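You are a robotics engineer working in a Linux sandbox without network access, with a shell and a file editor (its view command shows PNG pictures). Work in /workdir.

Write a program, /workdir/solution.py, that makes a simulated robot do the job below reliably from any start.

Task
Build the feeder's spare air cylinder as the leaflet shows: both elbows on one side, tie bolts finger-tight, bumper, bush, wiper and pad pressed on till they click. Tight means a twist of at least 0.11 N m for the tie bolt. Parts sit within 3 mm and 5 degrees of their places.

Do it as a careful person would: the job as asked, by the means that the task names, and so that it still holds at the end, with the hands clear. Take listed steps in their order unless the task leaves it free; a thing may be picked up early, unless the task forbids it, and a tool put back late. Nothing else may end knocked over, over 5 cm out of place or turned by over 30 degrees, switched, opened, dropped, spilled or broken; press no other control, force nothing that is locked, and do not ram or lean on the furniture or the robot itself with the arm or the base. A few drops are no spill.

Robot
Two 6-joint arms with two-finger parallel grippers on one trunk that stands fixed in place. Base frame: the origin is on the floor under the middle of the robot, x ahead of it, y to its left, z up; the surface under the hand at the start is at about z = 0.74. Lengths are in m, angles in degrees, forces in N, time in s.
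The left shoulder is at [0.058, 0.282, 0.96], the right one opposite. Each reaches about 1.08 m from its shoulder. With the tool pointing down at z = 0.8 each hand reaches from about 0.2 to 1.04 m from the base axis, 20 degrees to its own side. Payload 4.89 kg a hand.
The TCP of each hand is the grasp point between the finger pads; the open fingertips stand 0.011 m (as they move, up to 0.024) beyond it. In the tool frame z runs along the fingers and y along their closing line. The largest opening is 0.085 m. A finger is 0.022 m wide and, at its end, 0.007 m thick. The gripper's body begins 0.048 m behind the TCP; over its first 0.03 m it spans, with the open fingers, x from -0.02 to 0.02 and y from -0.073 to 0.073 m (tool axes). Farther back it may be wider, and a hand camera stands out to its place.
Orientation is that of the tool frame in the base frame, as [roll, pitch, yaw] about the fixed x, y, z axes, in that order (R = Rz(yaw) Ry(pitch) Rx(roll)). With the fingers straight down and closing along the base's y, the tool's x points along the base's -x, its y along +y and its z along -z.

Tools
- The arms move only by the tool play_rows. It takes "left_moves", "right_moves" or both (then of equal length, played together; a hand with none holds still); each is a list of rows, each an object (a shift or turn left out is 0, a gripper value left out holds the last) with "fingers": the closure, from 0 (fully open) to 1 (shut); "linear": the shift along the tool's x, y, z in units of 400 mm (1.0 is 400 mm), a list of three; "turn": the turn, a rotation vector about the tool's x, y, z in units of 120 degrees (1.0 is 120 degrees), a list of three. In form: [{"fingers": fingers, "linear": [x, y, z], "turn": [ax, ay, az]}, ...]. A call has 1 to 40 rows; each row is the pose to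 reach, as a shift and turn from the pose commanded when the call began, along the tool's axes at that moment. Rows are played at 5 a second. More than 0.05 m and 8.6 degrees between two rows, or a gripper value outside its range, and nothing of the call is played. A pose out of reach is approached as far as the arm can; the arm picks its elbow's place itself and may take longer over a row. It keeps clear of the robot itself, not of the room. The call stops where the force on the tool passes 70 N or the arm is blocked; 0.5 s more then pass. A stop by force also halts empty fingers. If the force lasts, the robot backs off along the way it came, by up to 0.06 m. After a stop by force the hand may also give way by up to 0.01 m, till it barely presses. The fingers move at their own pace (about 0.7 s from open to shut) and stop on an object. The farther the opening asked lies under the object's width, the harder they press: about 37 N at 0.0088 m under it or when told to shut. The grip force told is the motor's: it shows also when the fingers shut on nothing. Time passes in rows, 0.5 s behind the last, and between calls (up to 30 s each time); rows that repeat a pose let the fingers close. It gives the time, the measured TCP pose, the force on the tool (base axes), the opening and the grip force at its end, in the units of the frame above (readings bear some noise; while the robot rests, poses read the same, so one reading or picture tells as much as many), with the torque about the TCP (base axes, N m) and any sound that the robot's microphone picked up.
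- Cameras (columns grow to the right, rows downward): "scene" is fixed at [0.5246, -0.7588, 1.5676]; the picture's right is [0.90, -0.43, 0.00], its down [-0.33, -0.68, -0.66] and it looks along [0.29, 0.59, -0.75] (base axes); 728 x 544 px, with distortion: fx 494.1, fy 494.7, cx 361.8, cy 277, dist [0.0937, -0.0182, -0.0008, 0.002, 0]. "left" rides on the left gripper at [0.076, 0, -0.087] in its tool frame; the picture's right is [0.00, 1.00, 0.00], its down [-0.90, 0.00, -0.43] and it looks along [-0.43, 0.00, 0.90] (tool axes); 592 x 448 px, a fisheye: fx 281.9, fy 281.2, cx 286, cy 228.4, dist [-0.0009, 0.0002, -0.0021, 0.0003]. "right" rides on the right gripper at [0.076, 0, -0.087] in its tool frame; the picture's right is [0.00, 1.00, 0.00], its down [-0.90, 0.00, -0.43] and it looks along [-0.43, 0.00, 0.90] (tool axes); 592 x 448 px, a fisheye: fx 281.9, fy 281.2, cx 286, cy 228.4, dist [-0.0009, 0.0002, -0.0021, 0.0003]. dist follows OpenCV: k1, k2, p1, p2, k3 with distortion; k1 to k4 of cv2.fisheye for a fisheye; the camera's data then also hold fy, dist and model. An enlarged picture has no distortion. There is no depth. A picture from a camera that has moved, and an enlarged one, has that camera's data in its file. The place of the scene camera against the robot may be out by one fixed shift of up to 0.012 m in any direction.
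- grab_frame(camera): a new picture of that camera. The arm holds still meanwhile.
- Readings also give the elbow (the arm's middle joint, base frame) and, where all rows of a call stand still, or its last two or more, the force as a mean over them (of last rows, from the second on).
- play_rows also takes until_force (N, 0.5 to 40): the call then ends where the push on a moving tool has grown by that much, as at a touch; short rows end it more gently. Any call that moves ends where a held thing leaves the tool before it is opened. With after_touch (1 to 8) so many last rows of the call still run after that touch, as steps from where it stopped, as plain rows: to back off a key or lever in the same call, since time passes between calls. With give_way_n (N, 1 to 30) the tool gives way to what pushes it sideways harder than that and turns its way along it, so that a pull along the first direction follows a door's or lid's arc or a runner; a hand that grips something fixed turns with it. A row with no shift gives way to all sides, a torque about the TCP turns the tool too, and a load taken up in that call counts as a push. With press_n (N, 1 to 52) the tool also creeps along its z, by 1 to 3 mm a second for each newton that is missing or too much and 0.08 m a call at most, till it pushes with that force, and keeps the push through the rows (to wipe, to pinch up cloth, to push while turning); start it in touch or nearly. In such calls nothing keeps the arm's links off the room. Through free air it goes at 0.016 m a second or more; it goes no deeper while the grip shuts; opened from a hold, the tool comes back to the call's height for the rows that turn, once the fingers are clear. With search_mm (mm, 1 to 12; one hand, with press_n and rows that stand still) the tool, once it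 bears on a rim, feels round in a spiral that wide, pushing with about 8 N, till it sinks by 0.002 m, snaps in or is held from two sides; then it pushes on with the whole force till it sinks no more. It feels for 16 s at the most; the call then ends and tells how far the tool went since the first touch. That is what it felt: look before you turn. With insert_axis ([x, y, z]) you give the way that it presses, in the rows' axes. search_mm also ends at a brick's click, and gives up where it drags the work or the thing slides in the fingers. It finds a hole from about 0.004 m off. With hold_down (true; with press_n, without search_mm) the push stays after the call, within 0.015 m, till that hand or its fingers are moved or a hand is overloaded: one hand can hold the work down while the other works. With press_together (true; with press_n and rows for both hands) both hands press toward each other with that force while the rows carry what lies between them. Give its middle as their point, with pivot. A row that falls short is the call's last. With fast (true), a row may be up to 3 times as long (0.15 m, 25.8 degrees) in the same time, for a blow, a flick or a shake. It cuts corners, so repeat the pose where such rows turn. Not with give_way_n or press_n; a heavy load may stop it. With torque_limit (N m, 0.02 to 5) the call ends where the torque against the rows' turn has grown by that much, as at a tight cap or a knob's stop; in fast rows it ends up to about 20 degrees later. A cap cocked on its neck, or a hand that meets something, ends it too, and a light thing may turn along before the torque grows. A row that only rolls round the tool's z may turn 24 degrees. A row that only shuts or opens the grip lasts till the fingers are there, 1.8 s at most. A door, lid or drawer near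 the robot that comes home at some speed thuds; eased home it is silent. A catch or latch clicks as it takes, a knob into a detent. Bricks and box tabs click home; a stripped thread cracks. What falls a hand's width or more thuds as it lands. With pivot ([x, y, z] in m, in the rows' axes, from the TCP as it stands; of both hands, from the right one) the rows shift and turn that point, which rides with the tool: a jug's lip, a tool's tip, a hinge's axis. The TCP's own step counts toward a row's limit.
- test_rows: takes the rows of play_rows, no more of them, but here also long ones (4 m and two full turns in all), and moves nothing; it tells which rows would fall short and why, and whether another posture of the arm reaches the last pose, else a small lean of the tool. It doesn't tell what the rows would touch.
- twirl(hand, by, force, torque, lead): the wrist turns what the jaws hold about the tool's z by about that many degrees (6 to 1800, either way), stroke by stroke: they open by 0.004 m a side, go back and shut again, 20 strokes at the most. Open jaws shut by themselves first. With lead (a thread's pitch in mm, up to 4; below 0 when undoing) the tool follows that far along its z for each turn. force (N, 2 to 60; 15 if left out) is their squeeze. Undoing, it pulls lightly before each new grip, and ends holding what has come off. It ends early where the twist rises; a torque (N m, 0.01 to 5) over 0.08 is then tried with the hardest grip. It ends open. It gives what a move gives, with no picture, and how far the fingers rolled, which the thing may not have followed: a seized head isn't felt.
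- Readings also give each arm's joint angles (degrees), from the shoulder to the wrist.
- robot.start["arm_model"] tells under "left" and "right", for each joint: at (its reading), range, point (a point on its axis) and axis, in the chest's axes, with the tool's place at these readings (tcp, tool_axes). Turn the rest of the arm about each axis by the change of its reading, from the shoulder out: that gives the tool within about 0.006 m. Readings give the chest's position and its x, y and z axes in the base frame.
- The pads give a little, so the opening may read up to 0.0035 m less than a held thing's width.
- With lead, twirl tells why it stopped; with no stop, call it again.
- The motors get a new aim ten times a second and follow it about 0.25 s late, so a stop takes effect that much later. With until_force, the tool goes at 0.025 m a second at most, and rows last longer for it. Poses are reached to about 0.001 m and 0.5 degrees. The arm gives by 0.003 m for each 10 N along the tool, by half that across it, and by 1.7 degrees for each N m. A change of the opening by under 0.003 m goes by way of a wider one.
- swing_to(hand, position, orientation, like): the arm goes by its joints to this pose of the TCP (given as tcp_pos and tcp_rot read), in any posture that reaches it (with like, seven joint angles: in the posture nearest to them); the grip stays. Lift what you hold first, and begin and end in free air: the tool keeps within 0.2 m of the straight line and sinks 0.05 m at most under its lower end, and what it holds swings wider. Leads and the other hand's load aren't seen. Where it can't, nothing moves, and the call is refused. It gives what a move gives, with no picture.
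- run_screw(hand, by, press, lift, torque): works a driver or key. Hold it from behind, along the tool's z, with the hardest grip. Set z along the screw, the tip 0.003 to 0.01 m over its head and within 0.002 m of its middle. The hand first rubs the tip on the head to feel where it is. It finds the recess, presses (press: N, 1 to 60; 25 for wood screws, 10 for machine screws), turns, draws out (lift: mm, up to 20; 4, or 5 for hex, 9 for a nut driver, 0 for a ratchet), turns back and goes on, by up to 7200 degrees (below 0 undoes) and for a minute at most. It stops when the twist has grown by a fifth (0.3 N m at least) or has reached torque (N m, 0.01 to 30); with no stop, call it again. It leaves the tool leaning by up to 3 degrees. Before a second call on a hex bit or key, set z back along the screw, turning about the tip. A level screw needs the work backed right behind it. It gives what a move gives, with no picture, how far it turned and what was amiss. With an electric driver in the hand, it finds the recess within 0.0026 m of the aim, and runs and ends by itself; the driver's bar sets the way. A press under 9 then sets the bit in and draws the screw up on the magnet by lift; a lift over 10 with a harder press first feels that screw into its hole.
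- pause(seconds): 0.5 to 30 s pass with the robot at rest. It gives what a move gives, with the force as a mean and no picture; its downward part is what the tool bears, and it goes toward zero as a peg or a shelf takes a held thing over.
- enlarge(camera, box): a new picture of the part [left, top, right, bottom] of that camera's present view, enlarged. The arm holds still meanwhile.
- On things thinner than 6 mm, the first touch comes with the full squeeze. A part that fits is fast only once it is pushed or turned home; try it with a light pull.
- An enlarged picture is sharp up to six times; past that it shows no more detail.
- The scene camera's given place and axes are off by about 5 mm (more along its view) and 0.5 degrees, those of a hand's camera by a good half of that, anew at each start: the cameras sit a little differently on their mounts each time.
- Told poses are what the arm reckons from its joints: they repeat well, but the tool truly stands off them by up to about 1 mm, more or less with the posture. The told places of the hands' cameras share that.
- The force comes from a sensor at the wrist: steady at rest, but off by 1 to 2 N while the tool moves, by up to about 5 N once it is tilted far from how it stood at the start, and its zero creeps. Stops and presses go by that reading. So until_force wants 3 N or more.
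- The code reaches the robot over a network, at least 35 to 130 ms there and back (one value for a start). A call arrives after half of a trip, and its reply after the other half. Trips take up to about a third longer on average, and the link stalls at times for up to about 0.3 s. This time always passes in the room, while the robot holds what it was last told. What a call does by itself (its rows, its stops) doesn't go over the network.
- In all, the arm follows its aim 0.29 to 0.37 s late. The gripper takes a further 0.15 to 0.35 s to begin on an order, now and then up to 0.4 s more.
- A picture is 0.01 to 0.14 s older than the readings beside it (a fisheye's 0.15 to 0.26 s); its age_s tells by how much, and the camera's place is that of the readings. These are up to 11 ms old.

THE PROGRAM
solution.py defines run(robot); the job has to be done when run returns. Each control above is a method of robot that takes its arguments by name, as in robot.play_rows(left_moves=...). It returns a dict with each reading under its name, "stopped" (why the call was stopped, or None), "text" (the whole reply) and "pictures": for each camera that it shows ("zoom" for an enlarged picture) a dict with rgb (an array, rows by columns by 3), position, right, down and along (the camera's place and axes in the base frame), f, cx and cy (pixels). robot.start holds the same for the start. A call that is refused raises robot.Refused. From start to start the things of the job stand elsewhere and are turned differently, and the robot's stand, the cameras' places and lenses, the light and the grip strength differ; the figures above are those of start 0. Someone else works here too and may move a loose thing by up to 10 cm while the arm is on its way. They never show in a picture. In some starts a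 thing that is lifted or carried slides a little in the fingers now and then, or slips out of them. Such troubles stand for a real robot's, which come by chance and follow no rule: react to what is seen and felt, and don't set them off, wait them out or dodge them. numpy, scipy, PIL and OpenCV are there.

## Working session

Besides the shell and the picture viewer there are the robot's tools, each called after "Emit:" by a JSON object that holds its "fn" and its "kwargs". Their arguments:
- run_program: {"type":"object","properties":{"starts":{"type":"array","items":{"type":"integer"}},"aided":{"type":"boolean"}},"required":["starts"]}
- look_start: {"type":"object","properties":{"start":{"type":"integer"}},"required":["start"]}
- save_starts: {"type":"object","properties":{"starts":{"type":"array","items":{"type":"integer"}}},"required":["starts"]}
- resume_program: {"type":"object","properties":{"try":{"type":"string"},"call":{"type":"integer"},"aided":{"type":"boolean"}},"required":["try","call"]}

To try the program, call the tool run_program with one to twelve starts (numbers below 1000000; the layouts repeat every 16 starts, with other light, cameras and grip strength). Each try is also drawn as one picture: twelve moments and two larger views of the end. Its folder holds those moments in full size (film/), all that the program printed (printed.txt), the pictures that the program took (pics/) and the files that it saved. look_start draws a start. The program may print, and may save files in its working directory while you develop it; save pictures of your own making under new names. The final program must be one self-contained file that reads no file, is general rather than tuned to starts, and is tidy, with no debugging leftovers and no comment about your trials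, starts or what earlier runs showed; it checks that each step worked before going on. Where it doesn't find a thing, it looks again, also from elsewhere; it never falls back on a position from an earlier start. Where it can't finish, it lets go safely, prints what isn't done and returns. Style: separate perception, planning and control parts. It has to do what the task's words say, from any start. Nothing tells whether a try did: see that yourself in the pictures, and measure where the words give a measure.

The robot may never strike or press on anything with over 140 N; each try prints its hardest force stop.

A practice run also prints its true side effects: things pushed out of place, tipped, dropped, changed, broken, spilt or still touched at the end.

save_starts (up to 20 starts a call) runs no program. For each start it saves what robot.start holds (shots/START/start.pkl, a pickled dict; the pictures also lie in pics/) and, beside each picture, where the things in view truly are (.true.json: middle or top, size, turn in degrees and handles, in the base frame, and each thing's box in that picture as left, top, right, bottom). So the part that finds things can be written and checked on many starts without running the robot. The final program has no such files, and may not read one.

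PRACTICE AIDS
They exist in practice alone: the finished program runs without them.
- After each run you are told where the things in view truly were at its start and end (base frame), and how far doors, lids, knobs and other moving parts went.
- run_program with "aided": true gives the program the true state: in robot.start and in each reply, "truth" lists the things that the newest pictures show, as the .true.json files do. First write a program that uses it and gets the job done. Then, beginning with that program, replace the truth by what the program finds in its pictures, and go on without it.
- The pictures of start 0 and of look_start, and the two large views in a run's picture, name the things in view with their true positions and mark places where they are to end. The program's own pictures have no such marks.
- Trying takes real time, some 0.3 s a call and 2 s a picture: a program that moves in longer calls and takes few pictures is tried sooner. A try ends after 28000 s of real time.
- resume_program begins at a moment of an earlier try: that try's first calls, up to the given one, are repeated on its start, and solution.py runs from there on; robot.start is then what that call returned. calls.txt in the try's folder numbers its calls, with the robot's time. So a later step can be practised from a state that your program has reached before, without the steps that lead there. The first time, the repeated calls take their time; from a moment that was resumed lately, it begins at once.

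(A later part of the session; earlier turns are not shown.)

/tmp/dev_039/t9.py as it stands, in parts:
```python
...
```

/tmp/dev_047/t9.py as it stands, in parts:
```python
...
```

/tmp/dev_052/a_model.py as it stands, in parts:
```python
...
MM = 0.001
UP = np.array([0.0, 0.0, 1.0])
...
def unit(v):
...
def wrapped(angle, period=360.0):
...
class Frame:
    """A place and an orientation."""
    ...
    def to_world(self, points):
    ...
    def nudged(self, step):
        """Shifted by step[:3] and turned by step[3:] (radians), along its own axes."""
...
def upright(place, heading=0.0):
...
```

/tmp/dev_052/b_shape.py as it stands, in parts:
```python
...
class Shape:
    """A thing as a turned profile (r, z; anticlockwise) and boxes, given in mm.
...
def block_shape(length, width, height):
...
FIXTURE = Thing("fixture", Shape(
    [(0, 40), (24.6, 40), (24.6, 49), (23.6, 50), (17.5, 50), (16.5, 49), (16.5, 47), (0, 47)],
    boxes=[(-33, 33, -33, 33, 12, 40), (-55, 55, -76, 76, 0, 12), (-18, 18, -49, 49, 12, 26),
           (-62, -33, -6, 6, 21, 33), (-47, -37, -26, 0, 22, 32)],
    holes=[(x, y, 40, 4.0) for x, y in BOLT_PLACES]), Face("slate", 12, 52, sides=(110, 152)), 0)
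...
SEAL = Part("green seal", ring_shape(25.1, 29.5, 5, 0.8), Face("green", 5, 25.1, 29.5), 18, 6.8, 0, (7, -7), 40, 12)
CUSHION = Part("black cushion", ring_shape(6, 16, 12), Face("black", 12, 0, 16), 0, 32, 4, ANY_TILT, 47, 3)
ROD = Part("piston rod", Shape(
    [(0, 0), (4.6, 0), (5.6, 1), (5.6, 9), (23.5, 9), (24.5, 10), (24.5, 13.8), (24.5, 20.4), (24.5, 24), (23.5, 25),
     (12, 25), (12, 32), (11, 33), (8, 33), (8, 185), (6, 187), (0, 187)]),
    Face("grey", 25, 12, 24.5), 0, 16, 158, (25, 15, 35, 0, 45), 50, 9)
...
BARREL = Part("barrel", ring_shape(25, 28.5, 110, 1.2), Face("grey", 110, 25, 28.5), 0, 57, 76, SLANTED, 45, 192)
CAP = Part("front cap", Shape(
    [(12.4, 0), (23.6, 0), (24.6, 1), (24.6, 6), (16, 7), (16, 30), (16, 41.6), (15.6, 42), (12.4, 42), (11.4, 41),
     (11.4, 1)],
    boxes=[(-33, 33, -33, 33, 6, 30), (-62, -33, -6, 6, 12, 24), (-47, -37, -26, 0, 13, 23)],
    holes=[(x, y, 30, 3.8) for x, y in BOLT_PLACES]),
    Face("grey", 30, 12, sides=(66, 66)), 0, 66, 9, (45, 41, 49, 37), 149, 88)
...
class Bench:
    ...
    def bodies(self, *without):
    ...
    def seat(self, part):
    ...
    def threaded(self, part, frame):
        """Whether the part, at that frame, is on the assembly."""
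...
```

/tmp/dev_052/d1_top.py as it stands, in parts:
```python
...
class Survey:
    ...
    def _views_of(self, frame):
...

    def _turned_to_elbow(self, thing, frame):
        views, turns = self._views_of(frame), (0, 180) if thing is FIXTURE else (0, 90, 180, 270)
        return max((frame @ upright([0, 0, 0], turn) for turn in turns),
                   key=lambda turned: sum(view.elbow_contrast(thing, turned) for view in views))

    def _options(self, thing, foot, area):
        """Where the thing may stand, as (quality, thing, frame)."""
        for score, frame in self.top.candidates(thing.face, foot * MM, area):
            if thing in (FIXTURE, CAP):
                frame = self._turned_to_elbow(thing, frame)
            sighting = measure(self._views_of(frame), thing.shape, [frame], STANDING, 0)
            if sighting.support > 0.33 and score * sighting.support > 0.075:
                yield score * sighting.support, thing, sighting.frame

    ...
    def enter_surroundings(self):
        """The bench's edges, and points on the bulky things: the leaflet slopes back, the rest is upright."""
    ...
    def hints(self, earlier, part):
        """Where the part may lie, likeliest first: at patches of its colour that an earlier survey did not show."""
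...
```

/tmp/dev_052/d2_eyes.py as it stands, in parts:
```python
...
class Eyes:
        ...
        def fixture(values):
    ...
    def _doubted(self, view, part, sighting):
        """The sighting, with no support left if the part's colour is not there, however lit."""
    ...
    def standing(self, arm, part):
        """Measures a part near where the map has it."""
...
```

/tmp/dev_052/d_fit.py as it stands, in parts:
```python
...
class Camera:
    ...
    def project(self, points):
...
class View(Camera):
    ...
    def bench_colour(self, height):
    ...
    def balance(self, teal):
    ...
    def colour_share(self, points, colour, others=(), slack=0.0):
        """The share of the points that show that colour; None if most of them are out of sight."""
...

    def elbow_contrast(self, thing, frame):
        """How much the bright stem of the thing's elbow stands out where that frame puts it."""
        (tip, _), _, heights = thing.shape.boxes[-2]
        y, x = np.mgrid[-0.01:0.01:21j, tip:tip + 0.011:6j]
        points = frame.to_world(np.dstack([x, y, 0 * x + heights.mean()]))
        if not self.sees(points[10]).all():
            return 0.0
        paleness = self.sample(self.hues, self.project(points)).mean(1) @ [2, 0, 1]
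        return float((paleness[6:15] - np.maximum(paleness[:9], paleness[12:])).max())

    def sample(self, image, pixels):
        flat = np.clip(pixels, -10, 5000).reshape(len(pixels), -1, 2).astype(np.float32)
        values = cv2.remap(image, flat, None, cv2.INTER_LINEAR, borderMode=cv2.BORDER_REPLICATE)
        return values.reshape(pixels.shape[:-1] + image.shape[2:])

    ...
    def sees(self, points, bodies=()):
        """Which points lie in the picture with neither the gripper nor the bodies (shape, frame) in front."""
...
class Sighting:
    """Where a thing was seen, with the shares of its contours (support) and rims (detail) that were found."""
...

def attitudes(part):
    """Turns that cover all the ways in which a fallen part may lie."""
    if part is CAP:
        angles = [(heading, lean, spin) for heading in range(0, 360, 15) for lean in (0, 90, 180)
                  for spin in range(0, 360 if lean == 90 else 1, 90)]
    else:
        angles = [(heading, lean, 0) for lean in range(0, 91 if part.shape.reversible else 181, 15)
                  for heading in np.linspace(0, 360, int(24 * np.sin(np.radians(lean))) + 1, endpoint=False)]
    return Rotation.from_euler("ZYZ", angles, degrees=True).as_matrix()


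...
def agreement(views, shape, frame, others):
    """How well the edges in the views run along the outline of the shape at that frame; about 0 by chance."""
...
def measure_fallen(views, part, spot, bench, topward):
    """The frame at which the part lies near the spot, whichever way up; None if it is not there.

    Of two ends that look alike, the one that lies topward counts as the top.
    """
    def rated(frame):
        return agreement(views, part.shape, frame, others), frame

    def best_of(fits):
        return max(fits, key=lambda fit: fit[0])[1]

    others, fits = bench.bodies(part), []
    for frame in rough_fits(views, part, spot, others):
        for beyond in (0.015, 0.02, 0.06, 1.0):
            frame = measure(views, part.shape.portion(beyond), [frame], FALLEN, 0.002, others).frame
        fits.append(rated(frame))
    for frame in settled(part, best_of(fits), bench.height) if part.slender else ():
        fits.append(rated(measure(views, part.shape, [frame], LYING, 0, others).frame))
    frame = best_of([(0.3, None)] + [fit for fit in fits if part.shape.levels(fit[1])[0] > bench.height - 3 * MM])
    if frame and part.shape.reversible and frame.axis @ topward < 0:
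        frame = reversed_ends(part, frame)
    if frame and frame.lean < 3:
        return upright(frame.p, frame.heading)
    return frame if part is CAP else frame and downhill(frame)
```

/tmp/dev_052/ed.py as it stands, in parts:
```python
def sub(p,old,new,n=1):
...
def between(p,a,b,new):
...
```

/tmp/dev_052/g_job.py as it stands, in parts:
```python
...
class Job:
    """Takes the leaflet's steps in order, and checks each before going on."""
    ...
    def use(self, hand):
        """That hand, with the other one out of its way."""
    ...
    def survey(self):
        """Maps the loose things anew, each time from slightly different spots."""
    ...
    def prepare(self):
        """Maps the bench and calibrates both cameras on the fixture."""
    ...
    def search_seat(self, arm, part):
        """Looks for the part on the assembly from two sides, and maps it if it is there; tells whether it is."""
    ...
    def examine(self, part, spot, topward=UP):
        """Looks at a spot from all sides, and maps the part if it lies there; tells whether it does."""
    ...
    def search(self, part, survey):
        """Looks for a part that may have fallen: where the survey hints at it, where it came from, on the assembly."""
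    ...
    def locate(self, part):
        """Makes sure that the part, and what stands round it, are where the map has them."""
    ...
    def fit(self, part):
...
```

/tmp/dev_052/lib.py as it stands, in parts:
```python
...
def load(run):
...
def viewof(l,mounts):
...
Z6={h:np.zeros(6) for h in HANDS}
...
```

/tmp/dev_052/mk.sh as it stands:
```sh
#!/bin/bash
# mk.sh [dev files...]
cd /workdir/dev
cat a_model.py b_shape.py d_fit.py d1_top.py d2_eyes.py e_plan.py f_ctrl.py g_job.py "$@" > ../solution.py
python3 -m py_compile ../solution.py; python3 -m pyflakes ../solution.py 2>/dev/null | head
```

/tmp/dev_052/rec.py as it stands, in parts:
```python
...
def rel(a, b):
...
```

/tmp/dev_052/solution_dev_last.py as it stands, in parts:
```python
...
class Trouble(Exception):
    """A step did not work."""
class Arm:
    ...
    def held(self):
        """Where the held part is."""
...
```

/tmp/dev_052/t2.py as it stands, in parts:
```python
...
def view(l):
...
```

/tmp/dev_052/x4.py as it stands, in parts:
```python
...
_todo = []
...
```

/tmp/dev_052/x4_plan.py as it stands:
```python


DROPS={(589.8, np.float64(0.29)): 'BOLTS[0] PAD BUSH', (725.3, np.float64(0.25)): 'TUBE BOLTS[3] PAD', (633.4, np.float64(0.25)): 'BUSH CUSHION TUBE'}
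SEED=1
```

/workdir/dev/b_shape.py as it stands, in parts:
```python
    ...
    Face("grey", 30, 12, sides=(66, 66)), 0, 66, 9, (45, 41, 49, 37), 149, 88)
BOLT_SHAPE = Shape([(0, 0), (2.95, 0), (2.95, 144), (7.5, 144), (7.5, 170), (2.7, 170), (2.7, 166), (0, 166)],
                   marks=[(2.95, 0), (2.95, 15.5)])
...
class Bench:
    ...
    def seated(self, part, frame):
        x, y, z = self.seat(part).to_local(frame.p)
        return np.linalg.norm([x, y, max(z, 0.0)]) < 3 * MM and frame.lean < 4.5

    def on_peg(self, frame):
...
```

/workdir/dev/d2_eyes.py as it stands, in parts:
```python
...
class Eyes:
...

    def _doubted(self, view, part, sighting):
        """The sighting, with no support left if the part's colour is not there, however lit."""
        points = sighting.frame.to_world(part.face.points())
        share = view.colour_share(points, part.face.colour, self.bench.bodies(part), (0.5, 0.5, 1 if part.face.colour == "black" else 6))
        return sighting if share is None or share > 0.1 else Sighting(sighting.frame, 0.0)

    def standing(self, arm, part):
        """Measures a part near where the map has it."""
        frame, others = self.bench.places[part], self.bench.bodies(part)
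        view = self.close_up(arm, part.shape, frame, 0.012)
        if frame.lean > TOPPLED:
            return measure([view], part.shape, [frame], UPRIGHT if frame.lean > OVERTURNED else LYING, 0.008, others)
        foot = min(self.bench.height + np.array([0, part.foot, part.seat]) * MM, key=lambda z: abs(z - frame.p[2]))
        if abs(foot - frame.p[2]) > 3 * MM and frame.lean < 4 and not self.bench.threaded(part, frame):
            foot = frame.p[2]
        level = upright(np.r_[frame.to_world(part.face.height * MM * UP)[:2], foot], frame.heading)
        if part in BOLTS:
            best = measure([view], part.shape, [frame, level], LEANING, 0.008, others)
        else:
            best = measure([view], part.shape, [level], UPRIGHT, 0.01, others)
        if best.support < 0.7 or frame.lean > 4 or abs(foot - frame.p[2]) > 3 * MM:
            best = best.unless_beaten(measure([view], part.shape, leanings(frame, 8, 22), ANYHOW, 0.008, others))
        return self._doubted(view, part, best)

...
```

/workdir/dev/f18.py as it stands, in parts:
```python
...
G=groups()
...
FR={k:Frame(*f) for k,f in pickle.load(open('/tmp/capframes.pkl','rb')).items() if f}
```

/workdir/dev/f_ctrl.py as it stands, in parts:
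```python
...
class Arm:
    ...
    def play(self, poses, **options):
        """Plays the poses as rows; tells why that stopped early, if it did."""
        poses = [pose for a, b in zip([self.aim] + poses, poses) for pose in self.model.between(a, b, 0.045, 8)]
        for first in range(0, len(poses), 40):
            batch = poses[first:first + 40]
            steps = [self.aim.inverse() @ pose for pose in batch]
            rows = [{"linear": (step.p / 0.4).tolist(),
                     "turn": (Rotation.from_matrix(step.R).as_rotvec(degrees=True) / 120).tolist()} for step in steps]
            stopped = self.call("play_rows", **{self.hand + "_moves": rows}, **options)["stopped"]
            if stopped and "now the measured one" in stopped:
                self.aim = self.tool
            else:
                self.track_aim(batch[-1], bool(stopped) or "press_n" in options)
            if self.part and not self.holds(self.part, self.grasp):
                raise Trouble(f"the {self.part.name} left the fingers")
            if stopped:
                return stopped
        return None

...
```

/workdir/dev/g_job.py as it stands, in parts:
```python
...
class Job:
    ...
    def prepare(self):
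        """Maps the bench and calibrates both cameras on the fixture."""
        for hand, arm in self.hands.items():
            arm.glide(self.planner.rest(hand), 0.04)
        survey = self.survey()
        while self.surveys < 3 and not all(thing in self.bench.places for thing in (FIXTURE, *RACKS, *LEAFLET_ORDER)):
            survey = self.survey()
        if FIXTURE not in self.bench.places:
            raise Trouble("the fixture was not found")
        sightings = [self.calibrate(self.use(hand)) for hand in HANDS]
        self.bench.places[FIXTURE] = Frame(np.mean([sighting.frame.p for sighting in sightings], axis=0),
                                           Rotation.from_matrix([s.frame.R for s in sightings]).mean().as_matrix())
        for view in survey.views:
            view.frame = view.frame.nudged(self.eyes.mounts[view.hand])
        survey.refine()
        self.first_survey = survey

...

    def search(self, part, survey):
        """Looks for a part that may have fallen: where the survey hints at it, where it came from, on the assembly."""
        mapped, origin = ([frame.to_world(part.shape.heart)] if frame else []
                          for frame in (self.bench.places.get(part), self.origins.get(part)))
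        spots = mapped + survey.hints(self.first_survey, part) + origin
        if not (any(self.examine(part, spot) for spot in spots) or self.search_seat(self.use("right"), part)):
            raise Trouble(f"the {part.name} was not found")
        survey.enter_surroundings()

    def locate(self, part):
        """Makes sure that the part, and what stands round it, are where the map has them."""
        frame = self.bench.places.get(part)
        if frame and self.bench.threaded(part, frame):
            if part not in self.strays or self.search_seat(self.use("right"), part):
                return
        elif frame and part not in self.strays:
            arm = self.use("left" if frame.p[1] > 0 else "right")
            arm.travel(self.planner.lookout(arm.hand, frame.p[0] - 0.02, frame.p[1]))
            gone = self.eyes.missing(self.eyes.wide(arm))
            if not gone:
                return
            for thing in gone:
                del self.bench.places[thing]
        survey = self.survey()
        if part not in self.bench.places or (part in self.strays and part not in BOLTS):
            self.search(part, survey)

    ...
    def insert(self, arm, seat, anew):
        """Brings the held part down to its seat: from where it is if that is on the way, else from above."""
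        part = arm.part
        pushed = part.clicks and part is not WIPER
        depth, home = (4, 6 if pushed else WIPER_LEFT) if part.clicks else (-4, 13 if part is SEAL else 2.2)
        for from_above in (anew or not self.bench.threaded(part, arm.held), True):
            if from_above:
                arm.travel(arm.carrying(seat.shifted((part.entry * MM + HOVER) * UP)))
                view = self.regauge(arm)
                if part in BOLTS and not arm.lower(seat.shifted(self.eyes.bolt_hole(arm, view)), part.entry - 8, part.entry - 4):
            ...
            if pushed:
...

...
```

```bash
cd /workdir; export OMP_NUM_THREADS=1; cat > /tmp/e.py <<'EOF'
exec(open('dev/ed.py').read())
between('d_fit','    def elbow_contrast(self, thing, frame):','    def sample(self, image, pixels):','''    def stem_contrast(self, thing, frame):
        """How much the bright stem of the thing's elbow stands out where that frame puts it."""
        (tip, _), _, heights = thing.shape.boxes[-2]
        stem = frame.to_world(np.linspace([tip, 0, heights.mean()], [tip + 0.011, 0, heights.mean()], 6))
        if not self.sees(stem).all():
            return 0.0
        across = np.linspace(-0.01, 0.01, 21)[:, None, None] * unit(np.cross(frame.R[:, 0], self.frame.p - stem[0]))
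        paleness = self.sample(self.hues, self.project(stem + across)).mean(1) @ [2, 0, 1]
        return float((paleness[6:15] - np.maximum(paleness[:9], paleness[12:])).max())

    def collar_contrast(self, frame, others):
        """How much the blue collar of the cap's elbow stands out where that frame puts it; None if it is hidden."""
        if not self.sees(frame.to_world(CAP_COLLAR), [(CAP_BLOCK, frame), *others]).all():
            return None
        x, y = np.mgrid[-12:13, -12:13]
        points = frame.to_world(CAP_COLLAR.mean(0)) + np.dstack([x, y, 0 * x]) * MM @ self.frame.R.T
        blueness = self.sample(self.hues, self.project(points))[..., 1]
        return float(np.percentile(blueness[np.hypot(x, y) < 6], 92) - np.median(blueness))

''')
sub('b_shape','''BOLT_SHAPE = Shape(''','''CAP_BLOCK = block_shape(66, 66, 30)
CAP_COLLAR = np.array([(-38, -25, 18), (-46, -25, 18), (-42, -25, 14), (-42, -25, 22)]) * MM
BOLT_SHAPE = Shape(''')
sub('d_fit','''def attitudes(part):''','''def turned_to_elbow(views, thing, frame):
    """The frame of the fixture or the cap, turned so that the elbow is on the side where the views show it."""
    return max((frame @ upright([0, 0, 0], turn) for turn in range(0, 360, 180 if thing is FIXTURE else 90)),
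               key=lambda turned: sum(view.stem_contrast(thing, turned) for view in views))


def attitudes(part):''')
sub('d_fit','''    if frame and frame.lean < 3:
''','''    if frame and part is CAP:
        frame = turned_to_elbow(views, part, frame)
    if frame and frame.lean < 3:
''')
between('d1_top','    def _turned_to_elbow(self, thing, frame):','    def _options(self, thing, foot, area):','')
sub('d1_top','frame = self._turned_to_elbow(thing, frame)','frame = turned_to_elbow(self._views_of(frame), thing, frame)')
sub('d_fit','''        angles = [(heading, lean, spin) for heading in range(0, 360, 15) for lean in (0, 90, 180)
                  for spin in range(0, 360 if lean == 90 else 1, 90)]
''','''        angles = [(heading, lean, 0) for lean in (0, 90, 180) for heading in range(0, 360 if lean == 90 else 90, 10)]
''')
between('d2_eyes','    def _doubted(self, view, part, sighting):','    def standing(self, arm, part):','''    def _doubted(self, view, part, sighting):
        """The sighting, with no support left if the part's colour, however lit, or the cap's elbow is not there."""
        points, others = sighting.frame.to_world(part.face.points()), self.bench.bodies(part)
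        share = view.colour_share(points, part.face.colour, others, (0.5, 0.5, 1 if part.face.colour == "black" else 6))
        collar = view.collar_contrast(sighting.frame, others) if part is CAP else None
        return sighting if (share is None or share > 0.1) and (collar is None or collar > 0.1) else Sighting(sighting.frame, 0.0)

''')
EOF
python3 /tmp/e.py; cat dev/ed.py; grep -n "def sample" -B3 -A3 dev/d_fit.py; grep -n "def _options" -B4 -A2 dev/d1_top.py
cat > dev/f19.py <<'EOF'
exec(open('/workdir/dev/f18.py').read())
right,wrong=[],[]
for key,g in G.items():
    V=[x[1] for x in g]; b=g[0][2]; o=[]
    if key[2]=='examine':
        print(key,[round(sum(v.stem_contrast(CAP,FR[key]@upright([0,0,0],t)) for v in V),2) for t in (0,90,180,270)])
        FR[key]=turned_to_elbow(V,CAP,FR[key])
    elif '131' in key[0] and key[1]>290: print(key,V[0].collar_contrast(FR[key],b.bodies(CAP))); continue
    for t in (0,90,180,270):
        for v in V:
            c=v.collar_contrast(FR[key]@upright([0,0,0],t),b.bodies(CAP))
            if c is not None: (wrong if t else right).append((round(c,2),key))
            elif not t: print('hidden',key)
print(len(right),sorted(right)[:10]); print(len(wrong),sorted(wrong)[-8:])
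EOF
time python3 dev/f19.py
```

```text
def sub(p,old,new,n=1):
    p='/workdir/dev/'+p+'.py'; s=open(p).read()
    assert s.count(old)==n,(p,s.count(old),old[:60]); open(p,'w').write(s.replace(old,new))
def between(p,a,b,new):
    p='/workdir/dev/'+p+'.py'; s=open(p).read(); i=s.index(a); j=s.index(b,i) if b else len(s)
    open(p,'w').write(s[:i]+new+s[j:])
118-        blueness = self.sample(self.hues, self.project(points))[..., 1]
119-        return float(np.percentile(blueness[np.hypot(x, y) < 6], 92) - np.median(blueness))
120-
121:    def sample(self, image, pixels):
122-        flat = np.clip(pixels, -10, 5000).reshape(len(pixels), -1, 2).astype(np.float32)
123-        values = cv2.remap(image, flat, None, cv2.INTER_LINEAR, borderMode=cv2.BORDER_REPLICATE)
124-        return values.reshape(pixels.shape[:-1] + image.shape[2:])
99-        skin = (frame.to_world(thing.shape.skin)[:, :2] - TopView.CORNER) / TopView.CELL
100-        cv2.fillConvexPoly(cover, cv2.convexHull(skin.round().astype(np.int32)), 1)
101-        return cv2.dilate(cover, disc(2 * margin)) > 0
102-
103:    def _options(self, thing, foot, area):
104-        """Where the thing may stand, as (quality, thing, frame)."""
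105-        for score, frame in self.top.candidates(thing.face, foot * MM, area):
('041_start20', 362, 'examine') [6.83, 0.24, -0.04, -0.02]
hidden ('041_start20', 362, 'examine')
hidden ('041_start20', 362, 'examine')
('041_start20', 396, 'examine') [1.87, 0.12, 1.39, 0.04]
('041_start27', 262, 'examine') [5.29, 0.44, 0.83, -0.37]
hidden ('041_start27', 262, 'examine')
hidden ('041_start27', 262, 'examine')
hidden ('041_start27', 262, 'examine')
hidden ('041_start27', 262, 'examine')
('041_start27', 300, 'examine') [4.94, 0.63, 1.19, -0.01]
hidden ('041_start27', 300, 'examine')
hidden ('041_start27', 300, 'examine')
hidden ('041_start27', 300, 'examine')
hidden ('041_start27', 300, 'examine')
('041_start27', 338, 'examine') [4.96, 0.64, 1.2, -0.05]
hidden ('041_start27', 338, 'examine')
hidden ('041_start27', 338, 'examine')
hidden ('041_start27', 338, 'examine')
hidden ('041_start27', 338, 'examine')
('041_start27', 376, 'examine') [5.08, 0.67, 1.14, -0.07]
hidden ('041_start27', 376, 'examine')
hidden ('041_start27', 376, 'examine')
hidden ('041_start27', 376, 'examine')
hidden ('041_start27', 376, 'examine')
('045_start111', 261, 'examine') [7.26, 0.22, -0.14, 0.39]
hidden ('045_start111', 261, 'examine')
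('052_start124', 332, 'examine') [6.79, -0.03, 0.04, -0.02]
hidden ('052_start124', 332, 'examine')
hidden ('052_start124', 332, 'examine')
('052_start131', 278, 'examine') [0.24, 6.85, 0.0, -0.0]
hidden ('052_start131', 278, 'examine')
hidden ('052_start131', 278, 'examine')
('052_start131', 297, 'standing') 0.005219181068241596
('052_start131', 322, 'examine') [0.04, -0.04, 7.26, -0.01]
hidden ('052_start131', 322, 'examine')
hidden ('052_start131', 322, 'examine')
('052_start131', 341, 'standing') 0.010642115958034992
('052_start131', 356, 'at_seat') 0.012375176884233952
130 [(0.02, ('041_start27', 262, 'examine')), (0.02, ('041_start27', 300, 'examine')), (0.02, ('041_start27', 338, 'examine')), (0.02, ('041_start27', 376, 'examine')), (0.21, ('041_start20', 362, 'examine')), (0.24, ('041_start27', 300, 'examine')), (0.24, ('041_start27', 338, 'examine')), (0.25, ('041_start27', 376, 'examine')), (0.26, ('041_start20', 396, 'examine')), (0.26, ('041_start26', 319, 'standing'))]
224 [(0.03, ('041_start27', 262, 'examine')), (0.03, ('041_start27', 300, 'examine')), (0.03, ('041_start27', 338, 'examine')), (0.03, ('041_start27', 376, 'examine')), (0.04, ('047_start115', 362, 'at_seat')), (0.31, ('041_start27', 300, 'examine')), (0.31, ('041_start27', 338, 'examine')), (0.32, ('041_start27', 376, 'examine'))]
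real	0m5.870s
user	0m4.002s
sys	0m1.717s
```

```bash
cd /workdir; export OMP_NUM_THREADS=1; cat > /tmp/e.py <<'EOF'
exec(open('dev/ed.py').read())
between('d_fit','    return max((frame @ upright([0, 0, 0], turn) for turn in range(0, 360, 180','def attitudes(part):','''    def evidence(turned):
        collars = [view.collar_contrast(turned, ()) or 0.0 for view in views if thing is CAP]
        return sum(view.stem_contrast(thing, turned) for view in views) + 3 * sum(collars)

    return max((frame @ upright([0, 0, 0], turn) for turn in range(0, 360, 90 if thing is CAP else 180)), key=evidence)


''')
sub('g_job','''        spots = mapped + survey.hints(self.first_survey, part) + origin
''','''        turned_on_seat = [self.bench.seat(part).to_world(part.shape.heart)] if part is CAP else []
        spots = mapped + survey.hints(self.first_survey, part) + origin + turned_on_seat
''')
sub('b_shape','''        return np.linalg.norm([x, y, max(z, 0.0)]) < 3 * MM and frame.lean < 4.5
''','''        turn = wrapped(frame.heading - self.fixture.heading) if part is CAP else 0.0
        return np.linalg.norm([x, y, max(z, 0.0)]) < 3 * MM and max(frame.lean, abs(turn)) < 4.5
''')
sub('g_job','''        for from_above in (anew or not self.bench.threaded(part, arm.held), True):
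''','''        turned = part is CAP and abs(wrapped(arm.held.heading - seat.heading)) > 20
        for from_above in (anew or turned or not self.bench.threaded(part, arm.held), True):
''')
EOF
python3 /tmp/e.py; ls dev/t*.py | xargs grep -l "Survey(" ; cat dev/t7.py | head -30
```

```text
dev/t14.py
dev/t4.py
exec(open('/workdir/dev/lib.py').read())
TH={t.name:t for t in (FIXTURE,*RACKS,*LEAFLET_ORDER)}
def ld(r):
    n=int(r.split('start')[-1]); st=pickle.load(open(f'/workdir/shots/{n%16}/start.pkl','rb'))
    M=pickle.load(open('/workdir/runs/'+r+'/map.pkl','rb')); b=Bench(.74); b.edges=M['edges']; b.clutter=M['clutter']; b.places={TH[k]:Frame(*f) for k,f in M['places'].items()}
    return b,Planner(st,b)
```

```bash
cd /workdir; export OMP_NUM_THREADS=1; cat > dev/f20.py <<'EOF'
# elbow vote in first surveys
exec(open('/workdir/dev/t9.py').read())
for r in sorted(glob.glob('/workdir/runs/04[157]_*')+glob.glob('/workdir/runs/052_*')):
    run=r.split('/')[-1]; L=load(run); M=pickle.load(open(r+'/map.pkl','rb'))
    V=[viewof(l,Z6)[0] for l in [l for l in L.values() if l.get('model')=='fisheye'][:6]]
    for v in V: v.balance(np.median([u.bench_colour(.74) for u in V if u.hand==v.hand],axis=0))
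    o=[]
    for th in (FIXTURE,CAP):
        f=Frame(*M['places'][th.name]); s=sorted(V,key=lambda v:-unit(v.frame.p-f.p)[2]); W=s[:2]+[v for v in s[2:] if unit(v.frame.p-f.p)[2]>.7]
        E=[]
        for k in range(5):
            g=f.nudged(np.r_[np.random.randn(2)*0.001*(k>0),0,0,0,np.random.randn()*0.03*(k>0)])
            e=[sum(v.stem_contrast(th,t)+3*((th is CAP and v.collar_contrast(t,())) or 0) for v in W) for t in (g@upright([0,0,0],a) for a in range(0,360,90 if th is CAP else 180))]
            E.append((e[0],max(e[1:])))
        E=np.array(E); o.append(f'{E[:,0].min():.1f}/{E[:,1].max():.1f}')
    print(run[9:],*o,end=' | ')
EOF
python3 dev/f20.py &
cat > dev/f19.py <<'EOF'
exec(open('/workdir/dev/f18.py').read())
for key,g in G.items():
    V=[x[1] for x in g]; b=g[0][2]
    if key[2]=='examine':
        t=time.time(); f=measure_fallen(V,CAP,g[0][3]['ctx']['spot'],b,UP)
        print(key,f and rel(f,turned_to_elbow(V,CAP,FR[key])),f and round(agreement(V,CAP.shape,f,b.bodies(CAP)),2),round(time.time()-t))
EOF
python3 dev/f19.py > /tmp/o.txt; wait; echo; cat /tmp/o.txt
```

```text
16 3.5/-0.0 1.2/0.1 | 17 2.1/0.0 2.2/0.1 | 18 1.5/0.0 3.1/0.1 | 19 0.7/0.1 2.0/0.1 | 20 3.3/0.0 1.8/0.0 | 21 1.4/0.0 1.7/0.0 | 22 1.9/0.0 2.4/0.1 | 23 2.3/0.0 2.7/0.1 | 24 2.0/0.0 2.3/0.1 | 25 2.4/0.0 1.4/0.1 | 26 2.1/-0.0 0.9/0.1 | 27 1.7/0.1 1.5/0.1 | 100 2.5/-0.1 1.6/0.0 | 101 1.0/0.1 1.3/0.0 | 102 1.4/0.0 1.8/0.0 | 103 1.2/0.0 2.6/0.1 | 104 1.9/0.1 2.6/0.1 | 105 1.6/0.0 1.4/0.0 | 106 1.4/-0.0 1.2/0.0 | 107 1.3/0.1 1.6/0.2 | 108 0.6/-0.0 2.3/0.9 | 109 1.5/-0.0 1.8/0.1 | 110 1.7/0.0 2.7/0.1 | 111 2.4/0.1 3.5/0.3 | 112 3.5/0.0 1.3/0.1 | 113 2.0/0.0 2.2/0.1 | 114 0.9/0.1 2.6/0.1 | 115 2.4/0.0 2.7/0.1 | 116 2.0/-0.0 1.7/0.1 | 117 1.1/0.0 1.5/0.0 | 118 1.4/-0.0 2.2/0.1 | 119 2.4/-0.0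 3.2/0.1 | 120 1.4/0.0 1.0/0.0 | 121 1.7/0.0 1.4/0.1 | 122 1.7/-0.0 1.1/0.1 | 123 2.1/0.1 1.8/0.3 | 124 1.6/0.0 2.9/0.5 | 125 1.9/-0.0 1.8/0.1 | 126 2.0/0.0 2.7/0.1 | 127 1.8/0.0 4.9/0.3 | 128 1.5/0.0 1.4/0.0 | 129 2.3/0.0 2.1/0.1 | 130 0.9/0.1 2.9/0.1 | 131 2.1/-0.0 2.9/0.0 | 132 2.8/-0.1 1.7/0.0 | 133 0.6/0.0 1.7/0.1 | 134 2.1/0.1 1.9/0.1 | 135 2.0/-0.0 2.0/0.1 | 
('041_start20', 362, 'examine') d=[0.004 0.    0.002] r=[0.003 0.001 0.   ] 0.65 41
('041_start20', 396, 'examine') d=[ 0.001  0.001 -0.   ] r=[0.001 0.    0.001] 0.49 42
('041_start27', 262, 'examine') d=[-0.006 -0.003  0.005] r=[ 0.023  0.005 -0.007] 0.51 42
('041_start27', 300, 'examine') d=[-0.005 -0.015  0.006] r=[ 0.02  -0.001  0.009] 0.52 38
('041_start27', 338, 'examine') d=[ 0.005 -0.046 -0.001] r=[ 0.014 -0.009 -0.004] 0.51 40
('041_start27', 376, 'examine') d=[-0.001 -0.029 -0.   ] r=[0.029 0.006 0.013] 0.53 41
('045_start111', 261, 'examine') d=[-0.017 -0.038 -0.016] r=[ 0.     0.    -0.016] 0.66 40
('052_start124', 332, 'examine') d=[-0.003  0.015  0.017] r=[0.    0.    0.004] 0.65 40
('052_start131', 278, 'examine') d=[-0.01  -0.001  0.007] r=[0.    0.    0.004] 0.65 40
('052_start131', 322, 'examine') d=[0. 0. 0.] r=[0. 0. 0.] 0.63 41
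```

```bash
cd /workdir; export OMP_NUM_THREADS=1; cat > dev/f20.py <<'EOF'
exec(open('/workdir/dev/t9.py').read())
for r in sorted(glob.glob('/workdir/runs/04[157]_*')+glob.glob('/workdir/runs/052_*')):
    run=r.split('/')[-1]; L=load(run); c=next(l['ctx'] for l in L.values() if 'ctx' in l)
    V=[viewof(l,c['mounts'])[0] for l in [l for l in L.values() if l.get('model')=='fisheye'][:6]]
    n0=next(n for n,l in L.items() if 'ctx' in l)
    Z=[viewof(l,c['mounts'])[0] for n,l in L.items() if n<n0 and l.get('model')!='fisheye']
    for v in V+Z: v.balance(np.median([u.bench_colour(.74) for u in V if u.hand==v.hand],axis=0))
    f=Frame(*c['places']['fixture'])
    print(run[9:],round(f.heading),*['/'.join(f'{sum(v.stem_contrast(FIXTURE,f@upright([0,0,0],a)) for v in W):.1f}' for a in (0,180)) for W in (V,Z)],end=' | ')
EOF
python3 dev/f20.py
```

```text
16 0 4.2/0.0 5.0/0.0 | 17 0 2.9/-0.0 5.5/-0.0 | 18 0 2.2/0.0 3.8/0.1 | 19 0 2.1/0.0 4.4/-0.1 | 20 0 4.0/0.0 4.3/0.1 | 21 0 2.1/0.0 5.2/-0.1 | 22 0 2.1/0.1 5.6/-0.1 | 23 0 3.6/0.0 5.9/0.1 | 24 0 2.1/-0.0 5.8/0.1 | 25 0 3.6/-0.0 3.3/0.0 | 26 0 2.3/-0.0 4.0/0.1 | 27 0 2.0/0.0 5.2/0.1 | 100 0 3.7/-0.0 8.8/-0.0 | 101 0 1.8/0.1 7.4/-0.1 | 102 0 1.8/0.0 8.7/-0.1 | 103 0 3.6/0.0 5.0/0.1 | 104 0 2.3/0.0 5.4/0.1 | 105 0 3.8/-0.0 5.7/0.1 | 106 0 2.5/-0.0 4.8/0.1 | 107 0 2.0/-0.0 5.0/-0.1 | 108 0 3.3/-0.0 7.1/0.0 | 109 0 2.1/-0.0 7.0/0.1 | 110 0 2.9/-0.0 7.7/0.1 | 111 0 3.7/0.0 4.2/0.1 | 112 0 3.6/0.0 7.1/0.1 | 113 0 2.8/-0.0 4.4/-0.1 | 114 0 1.9/0.1 5.0/-0.0 | 115 0 2.6/0.0 6.1/-0.1 | 116 0 3.3/-0.1 2.6/-0.0 | 117 0 1.8/0.0 2.5/-0.0 | 118 0 2.1/0.1 4.3/-0.1 | 119 0 4.2/0.0 9.1/0.1 | 120 0 1.8/-0.0 7.3/0.1 | 121 -1 2.9/-0.0 7.3/-0.0 | 122 0 2.4/-0.1 5.0/0.0 | 123 0 2.2/0.0 7.2/-0.1 | 124 0 3.8/-0.0 3.8/0.1 | 125 0 2.0/-0.0 8.9/0.1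 | 126 0 3.3/-0.0 4.8/0.2 | 127 0 3.5/-0.1 5.4/0.1 | 128 0 4.1/-0.0 3.1/0.0 | 129 0 3.3/-0.0 5.9/-0.0 | 130 0 2.2/0.0 6.9/0.1 | 131 0 2.5/-0.0 8.1/-0.1 | 132 0 3.8/-0.1 7.3/0.0 | 133 0 1.9/0.0 9.2/0.1 | 134 0 2.2/0.2 2.2/-0.1 | 135 0 3.4/-0.0 5.2/0.1 | 
```

```bash
cd /workdir; for r in runs/045_* runs/047_* runs/052_* runs/051_*; do grep -B2 "PRINT.*left the fingers" $r/trace.txt | grep -v '^--' | sed -e 's/play_rows//; s/ F\[.*o=/ o=/; s/Trying again: the//' | cut -c1-150 | awk -v r=${r:14} '{a[NR%3]=$0} NR%3==0{print r, a[0]; print "    " a[1]; print "    " a[2]}'; done
```

```text
103 ## [305] PRINT  tie bolt 3 left the fingers.
    304  {} r n=1 t=563.1 [0.9245, -0.2699, 0.926] [178.8, 33.6, 164.2] o=0.0147 g=28.8 
    305  {'until_force': 6} r n=13 t=565.6 [0.9253, -0.27, 0.9623] [178.8, 33.6, 164.2] o=0.0 g=23.5 stopped in row 10 (right hand): the held thing left t
104 ## [307] PRINT  tie bolt 3 left the fingers.
    306  {'until_force': 6} r n=13 t=592.9 [0.8393, -0.2514, 0.9835] [178.9, -1.0, -179.9] o=0.0148 g=39.5 
    307  {} r n=17 t=596.7 [0.699, -0.0134, 1.1791] [-179.8, 0.3, 134.7] o=0.0 g=32.3 heard: thud, thud | stopped in row 16 (right hand): the held thing l
108 ## [1045] PRINT  red pusher pad left the fingers.
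    1044  {'until_force': 12} r n=8 t=2038.8 [0.8241, -0.4594, 0.8074] [179.9, -0.3, 164.9] o=0.0397 g=24.0 
    1045  {} r n=20 t=2042.6 [0.7964, -0.2153, 1.0565] [180.0, -0.1, -177.6] o=0.0 g=17.9 heard: thud | stopped in row 16 (right hand): the held thing lef
108 ## [1095] PRINT  red pusher pad left the fingers.
    1094  {'until_force': 12} r n=8 t=2151.9 [0.8121, -0.3563, 0.8066] [-180.0, 0.0, 175.3] o=0.0397 g=23.9 
    1095  {} r n=17 t=2156.1 [0.7744, -0.0412, 1.0296] [-179.9, -0.5, -164.9] o=0.0 g=14.0 heard: thud | stopped in row 17 (right hand): the held thing le
109 ## [148] PRINT  brown sensing ring left the fingers.
    147  {} l n=1 t=308.4 [0.6129, 0.3913, 0.7823] [179.6, 45.0, 164.7] o=0.044 g=37.2 
    148  {'until_force': 6} l n=8 t=310.9 [0.613, 0.3914, 0.8148] [179.6, 45.1, 164.7] o=0.0 g=30.4 stopped in row 8 (left hand): the held thing left the 
111 ## [235] PRINT  front cap left the fingers.
    234  {'until_force': 12} r n=8 t=468.4 [0.718, -0.024, 0.8104] [180.0, 41.1, 110.1] o=0.0659 g=19.6 
    235  {} r n=20 t=470.6 [0.72, -0.0256, 1.0156] [179.8, 40.9, 110.0] o=0.0 g=16.2 stopped in row 8 (right hand): the held thing left the tool; the comm
111 ## [1213] PRINT  red pusher pad left the fingers.
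    1212  {'until_force': 12} r n=8 t=2314.7 [0.9904, -0.3596, 0.8092] [179.8, 15.1, 179.7] o=0.0399 g=20.3 
    1213  {} r n=18 t=2318.2 [0.8897, -0.1646, 1.0557] [179.9, 15.0, -171.0] o=0.0 g=15.1 heard: thud, thud | stopped in row 15 (right hand): the held thi
115 ## [211] PRINT  barrel left the fingers.
    210  {'until_force': 12} r n=8 t=408.4 [0.5892, -0.0066, 0.8729] [-180.0, 44.8, -150.1] o=0.0564 g=32.5 
    211  {} r n=13 t=411.6 [0.7162, -0.0416, 1.1161] [179.8, 44.6, -164.8] o=0.0 g=27.0 heard: thud | stopped in row 13 (right hand): the held thing left 
122 ## [144] PRINT  piston rod left the fingers.
    143  {'until_force': 12} l n=8 t=293.6 [0.6684, 0.427, 0.9598] [-179.9, 24.9, -150.4] o=0.0157 g=26.1 
    144  {} l n=16 t=297.6 [0.7218, -0.0401, 1.0112] [179.5, 24.5, 149.2] o=0.0 g=20.9 heard: thud | stopped in row 16 (left hand): the held thing left th
122 ## [202] PRINT  piston rod left the fingers.
    201  {'until_force': 12} l n=8 t=443.0 [0.7109, 0.0125, 0.834] [179.9, -20.0, 94.0] o=0.0157 g=25.9 
    202  {} l n=18 t=445.6 [0.7131, -0.0039, 0.9267] [179.9, 3.2, 113.9] o=0.0 g=20.6 heard: thud | stopped in row 10 (left hand): the held thing left the
124 ## [306] PRINT  front cap left the fingers.
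    305  {} r n=1 t=567.3 [0.7475, -0.2916, 0.7693] [179.9, 44.8, -85.0] o=0.0661 g=41.9 
    306  {'until_force': 12} r n=8 t=570.3 [0.7478, -0.2919, 0.8042] [-180.0, 44.8, -85.0] o=0.0317 g=41.8 stopped in row 8 (right hand): the held thing l
124 ## [401] PRINT  tie bolt 2 left the fingers.
    400  {} r n=1 t=773.3 [0.9153, -0.264, 0.9253] [179.5, 14.1, 164.7] o=0.0148 g=41.4 
    401  {'until_force': 6} r n=13 t=775.6 [0.9154, -0.2635, 0.9575] [179.5, 14.1, 164.7] o=0.0 g=33.6 stopped in row 9 (right hand): the held thing left 
124 ## [1054] PRINT  flanged bush left the fingers.
    1053  {'until_force': 12} r n=8 t=2003.2 [0.6757, -0.4452, 0.8206] [179.9, 0.0, 165.1] o=0.0292 g=42.0 
    1054  {} r n=20 t=2006.0 [0.6943, -0.3741, 1.0696] [-179.9, 0.1, 167.7] o=0.0 g=34.1 heard: thud | stopped in row 11 (right hand): the held thing left
125 ## [279] PRINT  tie bolt 2 left the fingers.
    278  {} r n=1 t=571.2 [0.7301, -0.1249, 0.9231] [178.5, -0.9, -165.2] o=0.0149 g=24.0 
    279  {'until_force': 6} r n=13 t=574.6 [0.7318, -0.1253, 0.9796] [178.5, -0.9, -165.2] o=0.0 g=19.0 stopped in row 13 (right hand): the held thing lef
126 ## [274] PRINT  tie bolt 1 left the fingers.
    273  {} l n=1 t=560.6 [0.8285, -0.1213, 0.9245] [179.6, 24.0, 150.0] o=0.0149 g=28.5 
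    274  {'until_force': 6} l n=13 t=563.2 [0.829, -0.1211, 0.9616] [179.6, 24.0, 150.0] o=0.0 g=23.7 stopped in row 10 (left hand): the held thing left t
126 ## [1022] PRINT  blue wiper left the fingers.
    1021  {'until_force': 6} l n=8 t=2011.3 [0.624, 0.1212, 0.8187] [-180.0, -0.1, 165.2] o=0.0281 g=28.6 
    1022  {} l n=13 t=2013.9 [0.6792, 0.0959, 1.0563] [-179.9, 0.3, 170.7] o=0.0 g=21.2 heard: thud, thud | stopped in row 10 (left hand): the held thing 
126 ## [1071] PRINT  blue wiper left the fingers.
    1070  {'until_force': 6} r n=8 t=2125.6 [0.6958, -0.3138, 0.8032] [-179.9, 15.0, 178.6] o=0.0283 g=28.5 
    1071  {} r n=19 t=2128.0 [0.6959, -0.3134, 1.0308] [180.0, 15.0, 178.6] o=0.0 g=23.8 heard: thud | stopped in row 9 (right hand): the held thing left 
128 ## [303] PRINT  tie bolt 3 left the fingers.
    302  {} r n=1 t=580.1 [0.767, -0.3496, 0.9254] [178.8, 23.8, 149.9] o=0.0147 g=41.8 
    303  {'until_force': 6} r n=12 t=583.2 [0.7673, -0.3508, 0.9853] [178.8, 23.8, 149.9] o=0.0 g=33.4 
130 ## [305] PRINT  tie bolt 3 left the fingers.
    304  {} r n=1 t=601.2 [0.827, -0.179, 0.9235] [179.2, -0.8, -165.1] o=0.0147 g=27.9 
    305  {'until_force': 6} r n=13 t=604.4 [0.8283, -0.1793, 0.975] [179.1, -0.8, -165.1] o=0.0 g=22.3 stopped in row 13 (right hand): the held thing left
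131 ## [252] PRINT  front cap left the fingers.
    251  {'until_force': 12} r n=8 t=514.6 [0.5825, -0.2236, 0.8088] [-179.9, 41.1, 55.0] o=0.0659 g=37.7 
    252  {} r n=27 t=517.2 [0.588, -0.2153, 1.0591] [-179.8, 40.8, 61.5] o=0.0 g=29.4 heard: thud | stopped in row 10 (right hand): the held thing left th
131 ## [367] PRINT  tie bolt 1 left the fingers.
    366  {} r n=1 t=794.0 [0.8683, -0.1696, 0.9228] [178.8, -1.3, -165.1] o=0.0147 g=37.7 
    367  {'until_force': 6} r n=13 t=796.3 [0.8693, -0.1696, 0.9537] [178.8, -1.3, -165.1] o=0.0 g=30.4 stopped in row 9 (right hand): the held thing left
133 ## [308] PRINT  tie bolt 3 left the fingers.
    307  {} r n=1 t=619.1 [0.7474, -0.1118, 0.9232] [178.9, 0.7, -134.9] o=0.0148 g=38.2 
    308  {'until_force': 6} r n=13 t=621.7 [0.7485, -0.1125, 0.9622] [178.8, 0.7, -134.9] o=0.0 g=31.3 stopped in row 11 (right hand): the held thing left
135 ## [419] PRINT  tie bolt 4 left the fingers.
    418  {} r n=1 t=783.8 [0.923, -0.3155, 0.925] [178.7, 14.5, 179.6] o=0.0148 g=21.2 
    419  {'until_force': 6} r n=12 t=786.2 [0.9226, -0.3165, 0.9635] [178.7, 14.5, 179.6] o=0.0 g=17.1 stopped in row 10 (right hand): the held thing left
16 ## [466] PRINT  barrel left the fingers.
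    465  {'until_force': 12} r n=8 t=1019.9 [0.9131, -0.1782, 0.8728] [180.0, 44.9, 164.8] o=0.0559 g=30.8 
    466  {} r n=14 t=1023.4 [0.7704, -0.043, 1.1164] [-179.6, 45.4, -165.3] o=0.0 g=24.9 heard: thud | stopped in row 14 (right hand): the held thing left
```

```bash
cd /workdir; cat > /tmp/e.py <<'EOF'
exec(open('dev/ed.py').read())
between('g_job','    def search(self, part, survey):','    def locate(self, part):','''    def search(self, part, survey):
        """Looks for a part that may have fallen: where the survey hints at it, where it came from, on the assembly.

        One that has toppled is taken to lie with its top away from where it came from.
        """
        mapped, origin, seat = ([frame.to_world(part.shape.heart)] if frame else [] for frame in (
            self.bench.places.get(part), self.origins.get(part), part is CAP and self.bench.seat(part)))
        found = any(self.examine(part, spot, sum((spot - start) * [1, 1, 0] for start in origin) + 0.05 * UP)
                    for spot in mapped + survey.hints(self.first_survey, part) + origin + seat)
        if not (found or self.search_seat(self.use("right"), part)):
            raise Trouble(f"the {part.name} was not found")
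        survey.enter_surroundings()

''')
sub('g_job','''        self.bench.places[FIXTURE] = Frame(np.mean([sighting.frame.p for sighting in sightings], axis=0),
                                           Rotation.from_matrix([s.frame.R for s in sightings]).mean().as_matrix())
        for view in survey.views:
            view.frame = view.frame.nudged(self.eyes.mounts[view.hand])
''','''        fixture = Frame(np.mean([sighting.frame.p for sighting in sightings], axis=0),
                        Rotation.from_matrix([sighting.frame.R for sighting in sightings]).mean().as_matrix())
        for view in survey.views:
            view.frame = view.frame.nudged(self.eyes.mounts[view.hand])
        self.bench.places[FIXTURE] = turned_to_elbow(survey.views, FIXTURE, fixture)
''')
EOF
python3 /tmp/e.py; cat dev/x4.py dev/mkx.py
```

```text
_insert = Job.insert
_todo = []
def _ins(s, arm, seat, anew):
    part = arm.part
    if part in _todo:
        _todo.remove(part); rng = s.rng
        goal = arm.model.within_reach(arm.carrying(seat.shifted((part.entry * MM + HOVER) * UP)), 0.004)
        path = s.planner.route(arm.hand, arm.aim, goal, arm.opening, (part.shape, arm.hold))
        k = int(rng.integers(1, max(len(path) - 2, 2)))
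        path = path + path[-1:] * 3
        arm.play(path[:k])
        tip = rng.uniform(3, 9) * rng.choice([-1, 1])
        poses = [p.swung(p.p, p.R[:, 1], tip * (i + 1)) for i, p in enumerate(path[k:k + 3])]
        steps = [arm.aim.inverse() @ p for p in poses]
        rows = [dict(linear=(q.p / 0.4).tolist(), turn=(Rotation.from_matrix(q.R).as_rotvec(degrees=True) / 120).tolist(), fingers=float(max(0, 1 - (arm.opening + 0.012) / 0.085))) for q in steps]
        arm.call('play_rows', **{arm.hand + '_moves': rows}, fast=True); arm.aim = arm.tool
        arm.set_opening(0)
        arm.robot.note('DROP', part.name, arm.tool.p)
        raise Trouble(f"the {part.name} was dropped by the harness")
    return _insert(s, arm, seat, anew)
Job.insert = _ins
def _build(s):
    pics = s.eyes.robot.start['pictures']
    names = DROPS[round(pics['scene']['f'], 1), round(pics['scene']['position'][0], 2)].split()
    _todo.extend(eval(n) for n in names)
    s.rng = np.random.default_rng(int(abs(pics['scene']['position'][0]) * 1e4) + SEED)
    s.prepare()
    for part in LEAFLET_ORDER:
        try: s.fit(part)
        except Trouble as t:
            print('GAVE UP', t)
            if part in (ROD, BARREL, CAP, BUSH): return
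    if PAD in s.bench.fitted:
        for p in (BUSH, WIPER):
            s.ears.begin_step()
            try: s.press_again(p, PAD)
            except Trouble as t: print('press_again', t)
            print('pressed again', p.name, s.ears.clicks, s.ears.pops)
Job.build = _build
Job.ATTEMPTS = 5
# mkx.py : writes x4_plan.py from a dict start->parts
import pickle,sys
plan=eval(sys.argv[1]); out={}
for n,v in plan.items():
    s=pickle.load(open(f'/workdir/shots/{n}/start.pkl','rb')); out[round(s['pictures']['scene']['f'],1),round(s['pictures']['scene']['position'][0],2)]=v
open('/workdir/dev/x4_plan.py','w').write(f'\n\nDROPS={out!r}\nSEED={sys.argv[2] if len(sys.argv)>2 else 0}\n')
```

```bash
cd /workdir; cat > dev/x10.py <<'EOF'


_ins4 = Job.insert
def _ins10(s, arm, seat, anew):
    turns = [t for t in _todo if isinstance(t, int)]
    if arm.part is CAP and turns:
        _todo.remove(turns[0]); seat = seat @ upright([0, 0, 0], turns[0]); print('seat turned by', turns[0])
    return _ins4(s, arm, seat, anew)
Job.insert = _ins10
def _build(s):
    pics = s.eyes.robot.start['pictures']
    names = DROPS[round(pics['scene']['f'], 1), round(pics['scene']['position'][0], 2)].split()
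    _todo.extend(eval(n) for n in names)
    s.rng = np.random.default_rng(int(abs(pics['scene']['position'][0]) * 1e4) + SEED)
    s.prepare()
    for part in (SEAL, CUSHION, ROD, BARREL, CAP): s.fit(part)
Job.build = _build
Job.ATTEMPTS = 6
EOF
python3 dev/mkx.py "{16:'CAP CAP',17:'CAP CAP',18:'BARREL CAP',19:'CAP CAP',22:'25',23:'-40',24:'BARREL CAP',26:'CAP CAP',28:'8'}" 5; dev/mk.sh rec.py x4_plan.py x4.py x10.py spy.py
```

```text
(no output)
```

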